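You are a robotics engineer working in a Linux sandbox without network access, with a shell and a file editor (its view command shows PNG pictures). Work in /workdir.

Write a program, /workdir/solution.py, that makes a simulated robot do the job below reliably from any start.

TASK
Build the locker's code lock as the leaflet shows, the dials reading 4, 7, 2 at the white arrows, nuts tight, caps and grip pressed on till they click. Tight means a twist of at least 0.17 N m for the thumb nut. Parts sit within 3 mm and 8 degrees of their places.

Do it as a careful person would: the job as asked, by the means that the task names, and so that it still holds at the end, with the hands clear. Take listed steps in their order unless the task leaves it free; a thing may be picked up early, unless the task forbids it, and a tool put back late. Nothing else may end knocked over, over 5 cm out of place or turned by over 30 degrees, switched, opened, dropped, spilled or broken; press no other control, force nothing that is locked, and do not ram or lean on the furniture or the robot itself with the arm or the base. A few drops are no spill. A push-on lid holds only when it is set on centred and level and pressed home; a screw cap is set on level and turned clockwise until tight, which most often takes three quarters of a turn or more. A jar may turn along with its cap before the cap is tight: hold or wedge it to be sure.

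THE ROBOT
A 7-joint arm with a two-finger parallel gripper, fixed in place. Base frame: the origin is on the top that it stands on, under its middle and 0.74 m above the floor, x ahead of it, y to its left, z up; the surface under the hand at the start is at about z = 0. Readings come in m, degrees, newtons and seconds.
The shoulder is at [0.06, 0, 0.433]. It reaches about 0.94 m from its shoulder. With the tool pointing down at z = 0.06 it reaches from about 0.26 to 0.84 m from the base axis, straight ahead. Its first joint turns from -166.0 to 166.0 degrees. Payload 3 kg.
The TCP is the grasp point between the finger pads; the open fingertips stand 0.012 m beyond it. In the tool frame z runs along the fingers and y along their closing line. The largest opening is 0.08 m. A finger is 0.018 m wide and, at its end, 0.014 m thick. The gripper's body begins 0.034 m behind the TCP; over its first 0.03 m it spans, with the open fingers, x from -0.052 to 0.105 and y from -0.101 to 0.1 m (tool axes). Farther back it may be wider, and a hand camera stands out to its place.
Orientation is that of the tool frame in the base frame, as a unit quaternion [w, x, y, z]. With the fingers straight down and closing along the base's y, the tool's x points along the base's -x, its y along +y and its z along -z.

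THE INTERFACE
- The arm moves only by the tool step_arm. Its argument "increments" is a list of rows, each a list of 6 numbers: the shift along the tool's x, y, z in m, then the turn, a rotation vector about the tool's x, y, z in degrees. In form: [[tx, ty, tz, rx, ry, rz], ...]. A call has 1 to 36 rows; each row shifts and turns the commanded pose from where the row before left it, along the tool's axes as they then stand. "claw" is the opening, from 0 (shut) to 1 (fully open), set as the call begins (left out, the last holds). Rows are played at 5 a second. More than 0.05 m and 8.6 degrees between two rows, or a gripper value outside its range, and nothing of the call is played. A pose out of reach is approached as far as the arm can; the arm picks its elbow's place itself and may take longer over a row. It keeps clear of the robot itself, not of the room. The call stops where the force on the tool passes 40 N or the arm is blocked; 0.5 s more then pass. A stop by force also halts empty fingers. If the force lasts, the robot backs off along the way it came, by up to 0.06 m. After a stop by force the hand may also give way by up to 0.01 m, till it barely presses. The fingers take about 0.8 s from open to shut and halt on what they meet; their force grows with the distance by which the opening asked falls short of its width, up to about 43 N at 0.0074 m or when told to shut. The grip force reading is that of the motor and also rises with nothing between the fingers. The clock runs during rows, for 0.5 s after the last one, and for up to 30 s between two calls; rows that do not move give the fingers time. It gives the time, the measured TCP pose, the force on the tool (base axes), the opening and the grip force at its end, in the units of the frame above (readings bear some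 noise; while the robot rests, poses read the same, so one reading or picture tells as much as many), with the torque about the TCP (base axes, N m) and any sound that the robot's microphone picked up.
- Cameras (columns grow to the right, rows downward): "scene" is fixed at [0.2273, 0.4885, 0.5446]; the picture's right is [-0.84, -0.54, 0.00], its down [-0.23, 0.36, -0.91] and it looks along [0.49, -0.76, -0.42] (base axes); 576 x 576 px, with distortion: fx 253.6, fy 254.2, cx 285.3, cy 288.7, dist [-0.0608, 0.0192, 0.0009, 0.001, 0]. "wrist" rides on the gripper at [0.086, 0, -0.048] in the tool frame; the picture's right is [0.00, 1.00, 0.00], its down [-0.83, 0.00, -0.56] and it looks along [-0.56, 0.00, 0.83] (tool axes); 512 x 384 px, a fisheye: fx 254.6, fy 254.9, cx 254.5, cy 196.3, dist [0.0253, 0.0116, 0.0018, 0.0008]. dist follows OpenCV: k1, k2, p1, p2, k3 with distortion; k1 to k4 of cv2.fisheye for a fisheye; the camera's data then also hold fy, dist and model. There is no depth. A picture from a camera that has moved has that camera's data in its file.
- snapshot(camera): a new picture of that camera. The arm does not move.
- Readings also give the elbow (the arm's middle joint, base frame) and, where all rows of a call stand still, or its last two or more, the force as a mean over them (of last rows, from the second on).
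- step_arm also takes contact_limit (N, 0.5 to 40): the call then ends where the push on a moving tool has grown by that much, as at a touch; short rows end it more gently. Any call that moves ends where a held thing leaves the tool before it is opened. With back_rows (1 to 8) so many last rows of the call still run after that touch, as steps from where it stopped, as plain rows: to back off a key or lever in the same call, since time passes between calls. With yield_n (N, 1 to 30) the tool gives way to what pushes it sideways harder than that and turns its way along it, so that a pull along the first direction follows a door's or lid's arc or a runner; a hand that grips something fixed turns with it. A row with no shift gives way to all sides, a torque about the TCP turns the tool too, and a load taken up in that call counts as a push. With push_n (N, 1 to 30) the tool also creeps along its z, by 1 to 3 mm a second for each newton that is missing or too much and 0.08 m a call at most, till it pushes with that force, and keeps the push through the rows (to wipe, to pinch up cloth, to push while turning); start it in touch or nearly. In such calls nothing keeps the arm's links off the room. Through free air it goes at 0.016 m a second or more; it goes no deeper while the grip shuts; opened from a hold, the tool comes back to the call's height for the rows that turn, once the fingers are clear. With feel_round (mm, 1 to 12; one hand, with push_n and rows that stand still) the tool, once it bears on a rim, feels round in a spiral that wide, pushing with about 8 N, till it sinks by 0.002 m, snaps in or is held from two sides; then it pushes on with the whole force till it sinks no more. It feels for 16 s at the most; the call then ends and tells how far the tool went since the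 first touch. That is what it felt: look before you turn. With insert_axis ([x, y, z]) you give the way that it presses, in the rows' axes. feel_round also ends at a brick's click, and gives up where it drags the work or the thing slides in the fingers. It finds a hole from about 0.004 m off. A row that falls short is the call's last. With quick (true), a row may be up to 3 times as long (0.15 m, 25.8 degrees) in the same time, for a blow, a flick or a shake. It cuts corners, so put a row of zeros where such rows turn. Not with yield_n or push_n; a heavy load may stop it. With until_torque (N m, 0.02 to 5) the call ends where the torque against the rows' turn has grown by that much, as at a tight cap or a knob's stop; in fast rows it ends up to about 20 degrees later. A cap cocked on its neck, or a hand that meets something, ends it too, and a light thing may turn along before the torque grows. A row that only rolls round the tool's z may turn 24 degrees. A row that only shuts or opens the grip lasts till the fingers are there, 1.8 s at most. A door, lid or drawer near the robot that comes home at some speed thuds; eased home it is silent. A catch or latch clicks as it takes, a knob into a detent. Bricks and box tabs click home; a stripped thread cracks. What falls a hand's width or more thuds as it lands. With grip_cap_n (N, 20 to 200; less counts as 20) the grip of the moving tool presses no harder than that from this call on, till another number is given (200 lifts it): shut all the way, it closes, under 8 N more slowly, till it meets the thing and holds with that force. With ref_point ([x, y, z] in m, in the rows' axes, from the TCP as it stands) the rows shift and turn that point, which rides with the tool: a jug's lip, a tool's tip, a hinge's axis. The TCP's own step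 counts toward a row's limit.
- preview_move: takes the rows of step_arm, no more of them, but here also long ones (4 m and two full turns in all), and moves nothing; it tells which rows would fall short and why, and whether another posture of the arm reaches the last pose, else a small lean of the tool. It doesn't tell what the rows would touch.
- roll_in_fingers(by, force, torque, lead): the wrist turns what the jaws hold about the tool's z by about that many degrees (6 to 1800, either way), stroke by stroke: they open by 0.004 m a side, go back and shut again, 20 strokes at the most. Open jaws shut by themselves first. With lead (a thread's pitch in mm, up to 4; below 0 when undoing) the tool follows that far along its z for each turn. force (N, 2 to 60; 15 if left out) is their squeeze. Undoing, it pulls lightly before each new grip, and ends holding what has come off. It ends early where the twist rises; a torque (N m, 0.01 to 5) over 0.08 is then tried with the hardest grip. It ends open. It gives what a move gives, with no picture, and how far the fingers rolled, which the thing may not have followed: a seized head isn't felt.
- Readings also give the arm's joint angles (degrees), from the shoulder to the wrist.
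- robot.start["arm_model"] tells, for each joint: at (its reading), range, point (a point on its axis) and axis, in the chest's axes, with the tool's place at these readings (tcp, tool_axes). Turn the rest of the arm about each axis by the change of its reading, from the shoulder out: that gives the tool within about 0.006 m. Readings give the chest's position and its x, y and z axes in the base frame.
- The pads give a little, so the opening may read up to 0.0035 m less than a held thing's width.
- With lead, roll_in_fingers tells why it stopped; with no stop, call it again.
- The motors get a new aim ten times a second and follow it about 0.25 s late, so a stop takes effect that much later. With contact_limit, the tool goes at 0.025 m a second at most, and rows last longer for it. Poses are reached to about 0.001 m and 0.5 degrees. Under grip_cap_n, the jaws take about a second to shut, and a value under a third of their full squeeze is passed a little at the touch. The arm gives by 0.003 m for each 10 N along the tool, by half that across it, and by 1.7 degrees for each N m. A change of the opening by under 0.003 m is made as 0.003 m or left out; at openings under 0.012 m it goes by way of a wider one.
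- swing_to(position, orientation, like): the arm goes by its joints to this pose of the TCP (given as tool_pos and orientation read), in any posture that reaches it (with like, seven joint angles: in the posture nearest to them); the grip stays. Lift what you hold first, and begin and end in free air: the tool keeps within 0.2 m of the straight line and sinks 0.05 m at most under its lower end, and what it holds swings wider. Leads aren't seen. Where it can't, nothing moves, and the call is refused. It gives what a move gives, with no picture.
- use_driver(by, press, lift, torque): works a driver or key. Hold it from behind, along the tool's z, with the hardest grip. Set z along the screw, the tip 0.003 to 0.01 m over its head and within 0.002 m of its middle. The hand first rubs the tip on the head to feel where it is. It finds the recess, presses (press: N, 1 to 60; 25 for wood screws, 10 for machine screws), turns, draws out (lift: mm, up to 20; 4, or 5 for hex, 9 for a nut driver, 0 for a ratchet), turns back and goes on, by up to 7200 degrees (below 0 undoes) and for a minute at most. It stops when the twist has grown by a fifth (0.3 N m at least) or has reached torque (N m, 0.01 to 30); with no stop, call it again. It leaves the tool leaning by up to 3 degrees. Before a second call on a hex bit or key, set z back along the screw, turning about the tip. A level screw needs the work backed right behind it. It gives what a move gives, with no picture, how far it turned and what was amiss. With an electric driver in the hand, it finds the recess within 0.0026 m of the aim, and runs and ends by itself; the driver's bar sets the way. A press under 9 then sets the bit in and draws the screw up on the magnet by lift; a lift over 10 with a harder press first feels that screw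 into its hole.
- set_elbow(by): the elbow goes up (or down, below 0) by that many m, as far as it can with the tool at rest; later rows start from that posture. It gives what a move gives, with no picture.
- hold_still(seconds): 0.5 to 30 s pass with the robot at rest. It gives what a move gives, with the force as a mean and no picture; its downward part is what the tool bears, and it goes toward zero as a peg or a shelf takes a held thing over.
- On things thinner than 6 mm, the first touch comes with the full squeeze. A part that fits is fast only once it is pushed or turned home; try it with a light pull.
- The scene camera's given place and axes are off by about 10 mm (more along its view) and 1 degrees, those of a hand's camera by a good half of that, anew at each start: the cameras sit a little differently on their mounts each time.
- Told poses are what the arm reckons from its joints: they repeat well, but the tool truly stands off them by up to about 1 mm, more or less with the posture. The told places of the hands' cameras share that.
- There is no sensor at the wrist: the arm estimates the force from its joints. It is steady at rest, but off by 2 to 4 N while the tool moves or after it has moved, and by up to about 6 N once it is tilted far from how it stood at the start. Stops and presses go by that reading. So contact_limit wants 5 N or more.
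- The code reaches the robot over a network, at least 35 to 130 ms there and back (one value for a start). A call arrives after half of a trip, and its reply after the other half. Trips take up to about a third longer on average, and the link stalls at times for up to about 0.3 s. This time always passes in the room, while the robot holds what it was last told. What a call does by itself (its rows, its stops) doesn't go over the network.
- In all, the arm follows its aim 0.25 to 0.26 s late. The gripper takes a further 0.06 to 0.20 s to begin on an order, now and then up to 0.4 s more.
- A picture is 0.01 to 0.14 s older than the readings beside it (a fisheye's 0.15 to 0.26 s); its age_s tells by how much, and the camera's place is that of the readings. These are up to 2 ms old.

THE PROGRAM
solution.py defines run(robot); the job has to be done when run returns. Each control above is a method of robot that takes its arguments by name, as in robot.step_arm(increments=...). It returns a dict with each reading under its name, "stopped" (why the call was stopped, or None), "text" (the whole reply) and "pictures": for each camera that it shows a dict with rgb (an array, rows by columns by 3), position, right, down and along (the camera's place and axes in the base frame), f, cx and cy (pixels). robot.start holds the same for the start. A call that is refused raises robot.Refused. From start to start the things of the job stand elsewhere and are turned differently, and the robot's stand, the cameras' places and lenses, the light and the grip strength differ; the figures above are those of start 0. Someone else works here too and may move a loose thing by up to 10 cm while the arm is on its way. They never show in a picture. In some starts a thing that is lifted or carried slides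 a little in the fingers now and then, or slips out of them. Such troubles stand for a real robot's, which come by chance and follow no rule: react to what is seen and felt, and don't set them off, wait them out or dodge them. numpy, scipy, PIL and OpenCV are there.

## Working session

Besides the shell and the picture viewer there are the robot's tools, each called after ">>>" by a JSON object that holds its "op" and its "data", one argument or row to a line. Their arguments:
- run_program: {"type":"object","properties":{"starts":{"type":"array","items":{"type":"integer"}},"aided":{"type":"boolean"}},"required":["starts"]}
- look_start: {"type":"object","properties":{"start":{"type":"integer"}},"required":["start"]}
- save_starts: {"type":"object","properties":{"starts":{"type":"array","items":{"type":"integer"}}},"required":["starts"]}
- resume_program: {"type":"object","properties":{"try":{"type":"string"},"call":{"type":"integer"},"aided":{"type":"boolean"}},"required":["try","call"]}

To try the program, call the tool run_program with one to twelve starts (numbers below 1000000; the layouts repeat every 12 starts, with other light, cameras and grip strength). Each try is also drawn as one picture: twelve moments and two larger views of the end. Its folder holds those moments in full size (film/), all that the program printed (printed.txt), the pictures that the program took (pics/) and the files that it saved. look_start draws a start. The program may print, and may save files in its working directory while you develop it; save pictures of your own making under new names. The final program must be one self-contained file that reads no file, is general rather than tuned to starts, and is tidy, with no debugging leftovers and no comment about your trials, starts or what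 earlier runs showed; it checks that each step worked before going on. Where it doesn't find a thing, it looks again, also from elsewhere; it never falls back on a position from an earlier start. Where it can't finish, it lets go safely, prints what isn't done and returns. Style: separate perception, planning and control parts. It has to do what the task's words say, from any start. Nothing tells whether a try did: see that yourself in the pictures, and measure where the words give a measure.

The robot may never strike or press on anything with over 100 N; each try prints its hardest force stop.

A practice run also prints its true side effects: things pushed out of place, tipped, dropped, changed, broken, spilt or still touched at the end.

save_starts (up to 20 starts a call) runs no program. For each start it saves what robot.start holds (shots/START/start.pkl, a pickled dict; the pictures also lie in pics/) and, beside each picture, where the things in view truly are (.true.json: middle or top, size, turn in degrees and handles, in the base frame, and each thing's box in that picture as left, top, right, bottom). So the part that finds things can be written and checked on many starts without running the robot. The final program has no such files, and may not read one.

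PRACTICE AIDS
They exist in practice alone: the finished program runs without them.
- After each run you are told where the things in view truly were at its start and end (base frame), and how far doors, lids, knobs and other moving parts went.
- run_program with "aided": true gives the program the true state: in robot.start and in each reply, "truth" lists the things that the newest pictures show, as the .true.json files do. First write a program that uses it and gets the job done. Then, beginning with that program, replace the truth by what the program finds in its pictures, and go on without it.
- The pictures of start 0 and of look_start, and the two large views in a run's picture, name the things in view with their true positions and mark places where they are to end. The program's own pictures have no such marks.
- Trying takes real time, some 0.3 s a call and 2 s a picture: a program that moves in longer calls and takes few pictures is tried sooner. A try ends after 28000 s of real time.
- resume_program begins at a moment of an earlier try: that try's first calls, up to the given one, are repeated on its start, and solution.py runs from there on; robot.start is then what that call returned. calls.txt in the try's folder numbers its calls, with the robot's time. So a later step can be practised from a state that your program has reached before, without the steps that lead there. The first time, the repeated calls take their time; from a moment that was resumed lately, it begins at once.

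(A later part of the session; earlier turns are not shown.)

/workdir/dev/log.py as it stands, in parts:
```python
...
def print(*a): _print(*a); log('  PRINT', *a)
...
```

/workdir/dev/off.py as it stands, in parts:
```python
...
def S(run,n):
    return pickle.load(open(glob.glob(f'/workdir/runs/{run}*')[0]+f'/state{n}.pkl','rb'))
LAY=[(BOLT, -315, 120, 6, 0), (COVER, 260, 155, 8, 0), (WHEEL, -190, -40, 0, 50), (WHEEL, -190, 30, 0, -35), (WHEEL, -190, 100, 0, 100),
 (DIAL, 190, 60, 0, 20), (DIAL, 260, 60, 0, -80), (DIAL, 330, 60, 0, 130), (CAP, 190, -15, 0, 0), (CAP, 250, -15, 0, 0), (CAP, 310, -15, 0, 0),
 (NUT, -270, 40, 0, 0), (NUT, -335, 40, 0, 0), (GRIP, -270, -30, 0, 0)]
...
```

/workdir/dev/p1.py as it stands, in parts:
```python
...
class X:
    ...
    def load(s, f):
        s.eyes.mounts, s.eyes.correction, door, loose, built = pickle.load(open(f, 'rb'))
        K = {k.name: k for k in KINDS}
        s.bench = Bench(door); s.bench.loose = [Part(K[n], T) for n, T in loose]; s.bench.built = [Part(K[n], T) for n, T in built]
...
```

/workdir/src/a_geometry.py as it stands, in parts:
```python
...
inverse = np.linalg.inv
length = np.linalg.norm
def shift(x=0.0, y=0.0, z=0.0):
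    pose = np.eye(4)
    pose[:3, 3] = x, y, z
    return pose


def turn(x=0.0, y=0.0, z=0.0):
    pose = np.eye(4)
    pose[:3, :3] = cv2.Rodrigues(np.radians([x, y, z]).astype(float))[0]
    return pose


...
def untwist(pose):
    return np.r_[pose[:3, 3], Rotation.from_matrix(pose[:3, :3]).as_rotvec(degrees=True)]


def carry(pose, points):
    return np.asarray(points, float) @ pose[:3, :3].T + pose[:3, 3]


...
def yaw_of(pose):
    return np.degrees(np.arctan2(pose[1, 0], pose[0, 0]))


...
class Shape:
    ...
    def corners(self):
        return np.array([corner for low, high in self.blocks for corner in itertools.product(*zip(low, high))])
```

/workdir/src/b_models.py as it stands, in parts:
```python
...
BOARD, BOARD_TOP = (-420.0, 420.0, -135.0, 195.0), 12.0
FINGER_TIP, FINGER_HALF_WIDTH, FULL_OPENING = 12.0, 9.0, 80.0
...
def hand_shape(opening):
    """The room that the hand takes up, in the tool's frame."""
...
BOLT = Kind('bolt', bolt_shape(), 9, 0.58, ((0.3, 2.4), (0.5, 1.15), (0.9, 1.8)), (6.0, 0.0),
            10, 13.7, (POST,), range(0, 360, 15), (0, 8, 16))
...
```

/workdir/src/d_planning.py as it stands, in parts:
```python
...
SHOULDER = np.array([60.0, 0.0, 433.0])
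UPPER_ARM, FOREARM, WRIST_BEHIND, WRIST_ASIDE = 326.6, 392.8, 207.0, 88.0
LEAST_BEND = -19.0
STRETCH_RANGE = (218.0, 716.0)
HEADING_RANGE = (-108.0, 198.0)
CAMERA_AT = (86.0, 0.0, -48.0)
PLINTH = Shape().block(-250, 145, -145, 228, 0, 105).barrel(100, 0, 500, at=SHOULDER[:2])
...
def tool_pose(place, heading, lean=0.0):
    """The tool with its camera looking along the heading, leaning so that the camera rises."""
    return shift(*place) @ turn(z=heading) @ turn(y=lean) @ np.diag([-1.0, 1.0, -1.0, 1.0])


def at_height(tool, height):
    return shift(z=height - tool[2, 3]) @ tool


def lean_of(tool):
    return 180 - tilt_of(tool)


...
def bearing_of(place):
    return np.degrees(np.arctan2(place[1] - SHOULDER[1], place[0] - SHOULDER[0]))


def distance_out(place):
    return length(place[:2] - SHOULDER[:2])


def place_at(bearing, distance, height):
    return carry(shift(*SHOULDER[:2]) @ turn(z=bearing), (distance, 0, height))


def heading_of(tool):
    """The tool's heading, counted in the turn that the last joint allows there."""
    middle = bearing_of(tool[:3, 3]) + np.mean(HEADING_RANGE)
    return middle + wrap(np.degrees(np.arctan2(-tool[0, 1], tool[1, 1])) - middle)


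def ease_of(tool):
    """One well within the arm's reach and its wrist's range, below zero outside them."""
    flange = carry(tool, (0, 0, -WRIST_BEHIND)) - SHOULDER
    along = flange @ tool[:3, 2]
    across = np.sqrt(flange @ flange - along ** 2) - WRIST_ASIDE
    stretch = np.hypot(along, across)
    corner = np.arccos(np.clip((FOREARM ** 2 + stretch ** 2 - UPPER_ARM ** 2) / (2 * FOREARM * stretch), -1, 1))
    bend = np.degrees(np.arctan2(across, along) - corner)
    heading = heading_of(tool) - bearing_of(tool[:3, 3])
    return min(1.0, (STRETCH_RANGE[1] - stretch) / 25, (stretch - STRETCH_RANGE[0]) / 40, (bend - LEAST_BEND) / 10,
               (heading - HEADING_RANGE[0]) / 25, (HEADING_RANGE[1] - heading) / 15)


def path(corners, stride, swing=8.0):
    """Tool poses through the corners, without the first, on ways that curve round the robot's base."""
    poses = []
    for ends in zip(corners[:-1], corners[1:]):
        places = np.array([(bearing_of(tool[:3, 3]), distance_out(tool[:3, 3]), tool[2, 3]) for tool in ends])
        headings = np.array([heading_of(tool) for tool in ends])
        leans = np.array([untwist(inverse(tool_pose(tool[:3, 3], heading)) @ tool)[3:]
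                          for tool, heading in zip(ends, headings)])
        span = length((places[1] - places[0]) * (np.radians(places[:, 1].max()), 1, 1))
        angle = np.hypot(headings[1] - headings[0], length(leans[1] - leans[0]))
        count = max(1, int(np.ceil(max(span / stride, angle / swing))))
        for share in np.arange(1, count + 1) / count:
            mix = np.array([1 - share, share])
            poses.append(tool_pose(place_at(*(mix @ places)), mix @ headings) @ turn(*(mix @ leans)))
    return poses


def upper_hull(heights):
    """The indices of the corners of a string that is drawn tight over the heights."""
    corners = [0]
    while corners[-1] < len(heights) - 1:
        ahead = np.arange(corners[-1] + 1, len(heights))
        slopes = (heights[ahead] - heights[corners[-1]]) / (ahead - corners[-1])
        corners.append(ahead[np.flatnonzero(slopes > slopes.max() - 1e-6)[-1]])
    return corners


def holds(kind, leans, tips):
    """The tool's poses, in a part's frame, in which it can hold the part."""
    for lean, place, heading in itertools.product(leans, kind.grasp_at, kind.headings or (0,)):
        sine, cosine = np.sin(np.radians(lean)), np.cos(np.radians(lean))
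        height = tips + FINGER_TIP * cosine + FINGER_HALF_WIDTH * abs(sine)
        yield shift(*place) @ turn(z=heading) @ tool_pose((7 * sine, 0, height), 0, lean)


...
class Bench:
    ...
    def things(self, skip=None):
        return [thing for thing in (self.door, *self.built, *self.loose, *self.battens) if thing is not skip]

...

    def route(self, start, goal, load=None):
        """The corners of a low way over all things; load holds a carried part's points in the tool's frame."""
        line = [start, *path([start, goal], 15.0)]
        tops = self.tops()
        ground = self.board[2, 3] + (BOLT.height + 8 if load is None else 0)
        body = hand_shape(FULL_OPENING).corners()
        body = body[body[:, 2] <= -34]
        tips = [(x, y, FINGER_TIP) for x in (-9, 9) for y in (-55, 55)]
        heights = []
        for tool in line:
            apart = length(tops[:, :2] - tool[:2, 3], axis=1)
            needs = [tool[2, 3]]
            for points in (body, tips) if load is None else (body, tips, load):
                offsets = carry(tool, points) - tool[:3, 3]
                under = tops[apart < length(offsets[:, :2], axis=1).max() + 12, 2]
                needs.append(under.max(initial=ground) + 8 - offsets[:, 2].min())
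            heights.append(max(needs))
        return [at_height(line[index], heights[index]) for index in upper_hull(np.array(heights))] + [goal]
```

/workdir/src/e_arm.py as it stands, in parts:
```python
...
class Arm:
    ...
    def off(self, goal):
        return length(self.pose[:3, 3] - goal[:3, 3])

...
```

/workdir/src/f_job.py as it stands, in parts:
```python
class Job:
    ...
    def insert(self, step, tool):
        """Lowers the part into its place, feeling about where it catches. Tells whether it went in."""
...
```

```bash
cd /workdir && cat dev/off.py dev/plan.py dev/sum.py dev/show.py; python3 - <<'E'
import sys; sys.path.insert(0,'dev')
from off import *
for k,v in (LAY.items() if isinstance(LAY,dict) else enumerate(LAY)): print(k, v if not isinstance(v,np.ndarray) else np.round(S.untwist(v),0))
E
```

```text
import glob,pickle,sys,time,json
from PIL import Image
for f in sorted(glob.glob('/workdir/src/[a-z]_*.py')): exec(compile(open(f).read(),f,'exec'))
M0=shift(86,0,-47.15);M0[:3,:3]=Rotation.from_matrix([[0,-.8268,-.5625],[1,0,0],[0,-.5625,.8268]]).as_matrix()
def wp(data,opening=80,mount=None):
    p=Picture(data,opening);p.tool=p.told@inverse(M0);p.pose=p.tool@(M0 if mount is None else mount);return p
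def L(run,n,mount=None):
    d=pickle.load(open(f'/workdir/runs/{run}/{n}.pkl','rb'));return wp(d['r']['pictures']['wrist'],d['last']['opening']*1000,mount)
def draw(p,items,scale=3,at=None,size=(400,300)):
    if at is not None:
        c=p.pixels(np.array(at,float));M=np.array([[scale,0,size[0]/2-c[0]*scale],[0,scale,size[1]/2-c[1]*scale]])
    else: M=np.array([[scale,0,0],[0,scale,0.]]);size=tuple(int(v*scale) for v in p.image.shape[1::-1])
    im=cv2.warpAffine(p.data['rgb'],M,tuple(size),flags=cv2.INTER_CUBIC)
    for sh,T in items:
        P,_=sh.edges(carry(inverse(T),p.eye));uv=p.pixels(carry(T,P))
        for u in uv@M[:,:2].T+M[:,2]:
            if np.all(np.abs(u)<1e4):cv2.circle(im,(int(u[0]*16),int(u[1]*16)),11,(255,0,255),-1,cv2.LINE_AA,4)
    return im
def sheet(ims,cols,name='/tmp/l1.png'):
    ims=list(ims);ims+=[ims[0]*0]*(-len(ims)%cols)
    Image.fromarray(np.vstack([np.hstack(ims[i:i+cols]) for i in range(0,len(ims),cols)])).save(name)
np.set_printoptions(precision=2,suppress=True,linewidth=160)
def P(run,n):
    d=pickle.load(open(glob.glob(f'/workdir/runs/{run}*')[0]+f'/{n}.pkl','rb'));p=Picture(d['data'],d['opening']);p.tool=d['tool'];p.pose=d['pose'];return p
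def S(run,n):
    return pickle.load(open(glob.glob(f'/workdir/runs/{run}*')[0]+f'/state{n}.pkl','rb'))
LAY=[(BOLT, -315, 120, 6, 0), (COVER, 260, 155, 8, 0), (WHEEL, -190, -40, 0, 50), (WHEEL, -190, 30, 0, -35), (WHEEL, -190, 100, 0, 100),
 (DIAL, 190, 60, 0, 20), (DIAL, 260, 60, 0, -80), (DIAL, 330, 60, 0, 130), (CAP, 190, -15, 0, 0), (CAP, 250, -15, 0, 0), (CAP, 310, -15, 0, 0),
 (NUT, -270, 40, 0, 0), (NUT, -335, 40, 0, 0), (GRIP, -270, -30, 0, 0)]
def C(s,n):
    door,mount,told=pickle.load(open('/workdir/dev/cal18.pkl','rb'))[s]
    p=P(f'018_start{s}',n);p.tool=p.told@inverse(told);p.pose=p.tool@mount;return p,door
exec(open('/workdir/dev/off.py').read())
cal=pickle.load(open('/workdir/dev/cal18.pkl','rb'))
for s in sorted(cal):
    door=cal[s][0]; b=Bench(door); t=time.time()
    b.update([Part(k,door@shift(x,y,z)@turn(z=a)) for k,x,y,z,a in LAY],[])
    out=[]
    for step in STEPS:
        part=min([p for p in b.loose if p.kind is step.kind],key=lambda p:length(p.place-door[:3,3]))
        v=b.views(part.place,170 if part.kind.long else 125,(0,8,-8,16,-16,25),0)
        note='' if v else 'NOVIEW'
        if v:
            eye=carry(v[0],CAMERA_AT); sl=np.degrees(np.arctan2(length(eye[:2]-part.place[:2]),eye[2]-part.place[2]))
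            if sl>5: note+='v%.0f'%sl
        plan=b.grasp_for(part,step,0)
        if plan is None:
            w=b.way_nearer(part,step,0)
            note+='FAIL' if w is None else 'stage%.0f(r%.0f h%.0f tip%.0f)'%(lean_of(w[1]),distance_out(part.place),heading_of(w[1])-bearing_of(part.place),np.degrees(np.arcsin(w[1][2,0])))
        elif lean_of(plan[0])>1: note+='lean%.0f'%lean_of(plan[0])
        if note: out.append(step.name[4:]+':'+note)
        b.loose.remove(part); b.built.append(Part(step.kind,door@step.seat))
    print(s%12,'%.0fs'%(time.time()-t),'; '.join(out))
import sys,re,glob
for d in sorted(glob.glob('/workdir/runs/%s*'%sys.argv[1])):
    print('==',d.split('/')[-1]); step=''
    for l in open(d+'/log.txt'):
        l=l.rstrip()
        if l.startswith('STEP'): step=l; continue
        if re.search(sys.argv[2] if len(sys.argv)>2 else 'PRINT|TRAVEL|Trace|push|left the tool|thud',l):
            if step: print(step); step=''
            print(l[:int(sys.argv[3]) if len(sys.argv)>3 else 170])
exec(open('/workdir/dev/off.py').read())
ims=[]
for n in sys.argv[2:]:
    p=P(sys.argv[1],'p'+n); ims.append(p.data['rgb'])
sheet(ims,3 if len(ims)>4 else 2)
0 (<off.Kind object at 0x7fbde71bf610>, -315, 120, 6, 0)
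1 (<off.Kind object at 0x7fbde71bf390>, 260, 155, 8, 0)
2 (<off.Kind object at 0x7fbde6811a70>, -190, -40, 0, 50)
3 (<off.Kind object at 0x7fbde6811a70>, -190, 30, 0, -35)
4 (<off.Kind object at 0x7fbde6811a70>, -190, 100, 0, 100)
5 (<off.Kind object at 0x7fbde68115b0>, 190, 60, 0, 20)
6 (<off.Kind object at 0x7fbde68115b0>, 260, 60, 0, -80)
7 (<off.Kind object at 0x7fbde68115b0>, 330, 60, 0, 130)
8 (<off.Kind object at 0x7fbde71e5370>, 190, -15, 0, 0)
9 (<off.Kind object at 0x7fbde71e5370>, 250, -15, 0, 0)
10 (<off.Kind object at 0x7fbde71e5370>, 310, -15, 0, 0)
11 (<off.Kind object at 0x7fbde7123530>, -270, 40, 0, 0)
12 (<off.Kind object at 0x7fbde7123530>, -335, 40, 0, 0)
13 (<off.Kind object at 0x7fbde71e5590>, -270, -30, 0, 0)
```

```bash
cd /workdir && python3 - <<'E'
exec(open('dev/off.py').read())
cal=pickle.load(open('/workdir/dev/cal18.pkl','rb'))
for s in sorted(cal):
    door=cal[s][0]
    print(s%12,'door r%.0f b%.0f yaw%.0f'%(distance_out(door[:3,3]),bearing_of(door[:3,3]),yaw_of(door)),'shoulder in door',np.round(carry(inverse(door),SHOULDER)[:2]),
      'r:',' '.join('%s%.0f'%(k.name[0],distance_out(carry(door,(x,y,0)))) for k,x,y,z,a in LAY))
E
tail -3 runs/023_start32/calls.txt; grep -n "joint" runs/023_start32/log.txt | head -2 | cut -c1-200; ls runs/023_start32 | head -30 | tr '\n' ' '
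```

```text
0 door r492 b18 yaw-136 shoulder in door [ 440. -220.] r: b828 c416 w655 w678 w707 d375 d333 d301 c323 c280 c243 t756 t818 g735
1 door r526 b20 yaw176 shoulder in door [479. 217.] r: b800 c227 w716 w694 w679 d329 d269 d216 c370 c326 c287 t769 t833 g788
2 door r456 b14 yaw-135 shoulder in door [ 389. -237.] r: b789 c412 w612 w638 w670 d357 d324 d302 c298 c262 c235 t715 t775 g691
3 door r533 b16 yaw174 shoulder in door [492. 205.] r: b812 c238 w725 w704 w690 d335 d274 d217 c374 c327 c286 t780 t844 g798
4 door r490 b64 yaw-91 shoulder in door [ 444. -207.] r: b826 c406 w655 w677 w704 d368 d324 d290 c318 c273 c234 t755 t817 g735
5 door r499 b65 yaw-90 shoulder in door [ 451. -213.] r: b835 c414 w664 w685 w713 d377 d333 d298 c327 c282 c243 t764 t826 g744
6 door r412 b-41 yaw-178 shoulder in door [ 303. -280.] r: b736 c437 w548 w582 w622 d358 d343 d341 c288 c270 c265 t656 t714 g625
7 door r512 b16 yaw-3 shoulder in door [-485. -166.] r: b332 c811 w321 w354 w397 d712 d778 d846 c692 c750 c809 t298 t255 g254
8 door r521 b17 yaw-177 shoulder in door [506. 124.] r: b821 c248 w715 w702 w696 d322 d254 d187 c345 c291 c240 t780 t845 g791
9 door r461 b63 yaw-90 shoulder in door [ 411. -209.] r: b797 c394 w624 w647 w676 d348 d309 d281 c294 c252 c219 t725 t787 g704
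10 door r405 b10 yaw-134 shoulder in door [ 331. -234.] r: b736 c396 w556 w584 w619 d326 d303 d294 c260 c234 c220 t660 t720 g634
11 door r464 b65 yaw-90 shoulder in door [ 419. -199.] r: b800 c388 w630 w651 w679 d346 d304 d274 c294 c250 c214 t729 t791 g710
478 1161.2 s step_arm
479 1162.2 s step_arm
480 1163.2 s step_arm
calls.txt film film.png log.txt p1.pkl p10.pkl p11.pkl p12.pkl p13.pkl p14.pkl p15.pkl p16.pkl p17.pkl p18.pkl p19.pkl p2.pkl p20.pkl p21.pkl p22.pkl p23.pkl p24.pkl p25.pkl p26.pkl p27.pkl p28.pkl p29.pkl p3.pkl p30.pkl p31.pkl p32.pkl 
```

```bash
cd /workdir && cp -r src src_ctx4 && python3 - <<'E'
import re
p='src/d_planning.py'; s=open(p).read()
s=s.replace('''UPPER_ARM, FOREARM, WRIST_BEHIND, WRIST_ASIDE = 326.6, 392.8, 207.0, 88.0
LEAST_BEND = -19.0
STRETCH_RANGE = (218.0, 716.0)
HEADING_RANGE = (-108.0, 198.0)
''','''UPPER_ARM, FOREARM, ELBOW_ASIDE, WRIST_BEHIND, WRIST_ASIDE = 316.0, 384.0, 82.5, 207.0, 88.0
LEAST_BEND = -31.0
STRETCH_RANGE = (218.0, 716.0)
HEADING_RANGE = (-108.0, 198.0)
TURNING_RANGE = (350.0, 620.0)
SWING_HEIGHT = 150.0
''')
a=s.index('def ease_of'); b=s.index('def path(')
s=s[:a]+'''def twirl_of(tool):
    """The tool's heading, counted from the arm's bearing."""
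    return heading_of(tool) - bearing_of(tool[:3, 3])


def turns_far(start, goal):
    return abs(twirl_of(goal) - twirl_of(start)) > 45


def moved_to(tool, place):
    """The tool at another place, turned as the arm's first joint turns it."""
    return shift(*place) @ turn(z=bearing_of(place) - bearing_of(tool[:3, 3])) @ shift(*-tool[:3, 3]) @ tool


def tool_for(joints):
    """The tool's pose at the given joint angles."""
    return (shift(*SHOULDER) @ turn(z=joints[0]) @ turn(y=joints[1]) @ turn(z=joints[2]) @ shift(ELBOW_ASIDE, 0, UPPER_ARM)
            @ turn(y=joints[3]) @ shift(-ELBOW_ASIDE, 0, FOREARM) @ turn(z=joints[4]) @ turn(y=joints[5])
            @ shift(-WRIST_ASIDE, 0, WRIST_BEHIND) @ turn(z=joints[6]))


def posture_for(tool):
    """The joint angles, elbow up, for a tool that is about upright, and the wrist's distance from the shoulder."""
    flange = carry(tool, (0, 0, -WRIST_BEHIND)) - SHOULDER
    along = flange @ tool[:3, 2]
    across = np.sqrt(flange @ flange - along ** 2) - WRIST_ASIDE
    stretch, slope = np.hypot(along, across), np.degrees(np.arctan2(across, along))
    upper, fore = np.hypot(UPPER_ARM, ELBOW_ASIDE), np.hypot(FOREARM, ELBOW_ASIDE)

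    def corner(near, far):
        """The angle between a link and the line from shoulder to wrist, its crank included."""
        cosine = (near ** 2 + stretch ** 2 - far ** 2) / (2 * near * stretch)
        return np.degrees(np.arccos(np.clip(cosine, -1, 1)) + np.arcsin(ELBOW_ASIDE / near))

    pitch, bend = 180 - slope - corner(upper, fore), slope - corner(fore, upper)
    return np.array([bearing_of(tool[:3, 3]), pitch, 0, 180 - pitch - bend, 0, bend, -twirl_of(tool)]), stretch


def ease_of(tool):
    """One well within the arm's reach and its wrist's range, below zero outside them."""
    (*_, bend, roll), stretch = posture_for(tool)
    return min(1.0, (STRETCH_RANGE[1] - stretch) / 25, (stretch - STRETCH_RANGE[0]) / 40, (bend - LEAST_BEND) / 10,
               (-roll - HEADING_RANGE[0]) / 25, (HEADING_RANGE[1] + roll) / 15)


'''+s[b:]
a=s.index('def upper_hull'); b=s.index('def holds(')
s=s[:a]+s[b:]
a=s.index('    def route(')
s=s[:a]+'''    def turning_place(self, tool):
        """The nearest place at which the hand has room and reach to turn round."""
        place = tool[:3, 3]
        place = place_at(bearing_of(place), np.clip(distance_out(place), *TURNING_RANGE), place[2])
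        x, y, z = carry(inverse(self.board), place)
        return carry(self.board, (x, min(y, BOARD[3] - 105), z))

    def swing_pose(self, tool, height):
        """An upright pose near the tool's, from or to which the arm can swing by its joints."""
        place = self.turning_place(at_height(tool, height))
        return tool_pose(place, bearing_of(place) + twirl_of(tool))

    def clear_heights(self, tools, load=None):
        """The heights at which the tool passes over all things; load holds a carried part's points in its frame."""
        tops, body = self.tops(), hand_shape(FULL_OPENING).corners()
        ground = self.board[2, 3] + (BOLT.height + 8 if load is None else 0)
        reach = FULL_OPENING / 2 + 15 if load is None else min(abs(load[:, 1]).max(), FULL_OPENING / 2) + 15
        tips = list(itertools.product((-FINGER_HALF_WIDTH, FINGER_HALF_WIDTH), (-reach, reach), [FINGER_TIP]))
        heights = []
        for tool in tools:
            apart, needs = length(tops[:, :2] - tool[:2, 3], axis=1), []
            for points in (body[body[:, 2] <= -34], tips) + (() if load is None else (load,)):
                offsets = carry(tool, points) - tool[:3, 3]
                under = tops[apart < length(offsets[:, :2], axis=1).max() + 12, 2]
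                needs.append(under.max(initial=ground) + 9 - offsets[:, 2].min())
            heights.append(max(needs))
        return np.array(heights)

    def route(self, start, goal, load=None):
        """Tool poses on a way over all things. A part is carried low, and turned where there is room."""
        place = self.turning_place(start)
        turning = [moved_to(start, place), moved_to(goal, place)] if turns_far(start, goal) else []
        line = [start, *path([start, *turning, goal], 30.0 if load is None else 15.0)]
        rows = np.arange(len(line))
        straight = np.array([tool[2, 3] for tool in line])
        if load is not None:
            straight[1:-1] = 0
        needs = np.maximum(self.clear_heights(line, load), straight)
        heights = (needs - 18 * np.maximum(abs(rows - rows[:, None]) - 1, 0)).max(1)
        return [*map(at_height, line, heights), goal]
'''
open(p,'w').write(s)
E
python3 - <<'E'
exec(open('/workdir/dev/off.py').read())
print(untwist(tool_for([-22.48, 1.23, -0.43, 146.36, 0.04, 32.46, -22.97])))
for r,z,rel in((600,130,165),(400,130,-75),(300,130,45),(450,340,45)):
    T=tool_pose(place_at(30,r,z),30+rel); j,s=posture_for(T); print(j,s,untwist(inverse(T)@tool_for(j)))
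# dips of joint-linear swings
H=hand_shape(80).corners()
def dip(j0,T):
    j1=posture_for(T)[0]; j0=np.array(j0,float)
    Ts=[tool_for(j0+(j1-j0)*t) for t in np.linspace(0,1,21)]
    return 'start',np.round(Ts[0][:3,3]),'low %.0f'%min(carry(t,H)[:,2].min() for t in Ts),'lean %.0f'%max(lean_of(t) for t in Ts), 'r %.0f..%.0f'%(min(distance_out(t[:3,3]) for t in Ts),max(distance_out(t[:3,3]) for t in Ts))
for j in ([73,50,-43,111,52,41,43],[80,26,-38,149,60,19,32],[69,16,-22,163,71,6,22],[19,22,2,158,-108,1,-90],[-145.9,-39.6,157.3,152.9,-55.3,-17.3,-67.7],[30,10,0,140,160,-30,0],posture_for(tool_pose(place_at(30,350,150),30))[0],posture_for(tool_pose(place_at(30,620,150),30))[0]):
    T0=tool_for(j)
    for r in (350,620): print(np.round(j),r,*dip(j,tool_pose(place_at(bearing_of(T0[:3,3]),r,max(T0[2,3],150)),70)))
E
```

```text
[ 476.85 -176.17  260.11    0.04 -179.96   -0.05]
[  30.     37.11    0.    114.43    0.     28.47 -165.  ] 520.9222590751906 [ 0.  0.  0. -0. -0.  0.]
[ 30.    18.52   0.   153.75   0.     7.73  75.  ] 326.4352922096507 [-0.  0. -0. -0. -0.  0.]
[ 30.    12.2    0.   170.46   0.    -2.66 -45.  ] 232.7230113246217 [-0.  0. -0.  0. -0.  0.]
[ 30.    -9.22   0.   143.86   0.    45.36 -45.  ] 379.52602018833966 [ 0.  0. -0.  0. -0.  0.]
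[ 73  50 -43 111  52  41  43] 350 start [577. 300. 127.] low 88 lean 7 r 350..598
[ 73  50 -43 111  52  41  43] 620 start [577. 300. 127.] low 87 lean 6 r 584..620
[ 80  26 -38 149  60  19  32] 350 start [402. 202. 130.] low 109 lean 4 r 350..397
[ 80  26 -38 149  60  19  32] 620 start [402. 202. 130.] low 109 lean 4 r 397..620
[ 69  16 -22 163  71   6  22] 350 start [322. 149. 130.] low 118 lean 2 r 302..350
[ 69  16 -22 163  71   6  22] 620 start [322. 149. 130.] low 110 lean 6 r 302..620
[  19   22    2  158 -108    1  -90] 350 start [265. 169. 104.] low 91 lean 3 r 265..351
[  19   22    2  158 -108    1  -90] 620 start [265. 169. 104.] low 81 lean 14 r 265..620
[-146.  -40.  157.  153.  -55.  -17.  -68.] 350 start [362. 113.  40.] low 28 lean 32 r 322..472
[-146.  -40.  157.  153.  -55.  -17.  -68.] 620 start [362. 113.  40.] low 28 lean 43 r 322..653
[ 30  10   0 140 160 -30   0] 350 start [369. 107. 237.] low 215 lean 28 r 327..452
[ 30  10   0 140 160 -30   0] 620 start [369. 107. 237.] low 210 lean 35 r 327..640
[ 30.  10.   0. 163.   0.   6.  -0.] 350 start [363. 175. 150.] low 138 lean 0 r 350..350
[ 30.  10.   0. 163.   0.   6.  -0.] 620 start [363. 175. 150.] low 136 lean 0 r 350..620
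[ 30.  37.   0. 111.   0.  33.  -0.] 350 start [597. 310. 150.] low 136 lean 0 r 350..620
[ 30.  37.   0. 111.   0.  33.  -0.] 620 start [597. 310. 150.] low 138 lean 0 r 620..620
```

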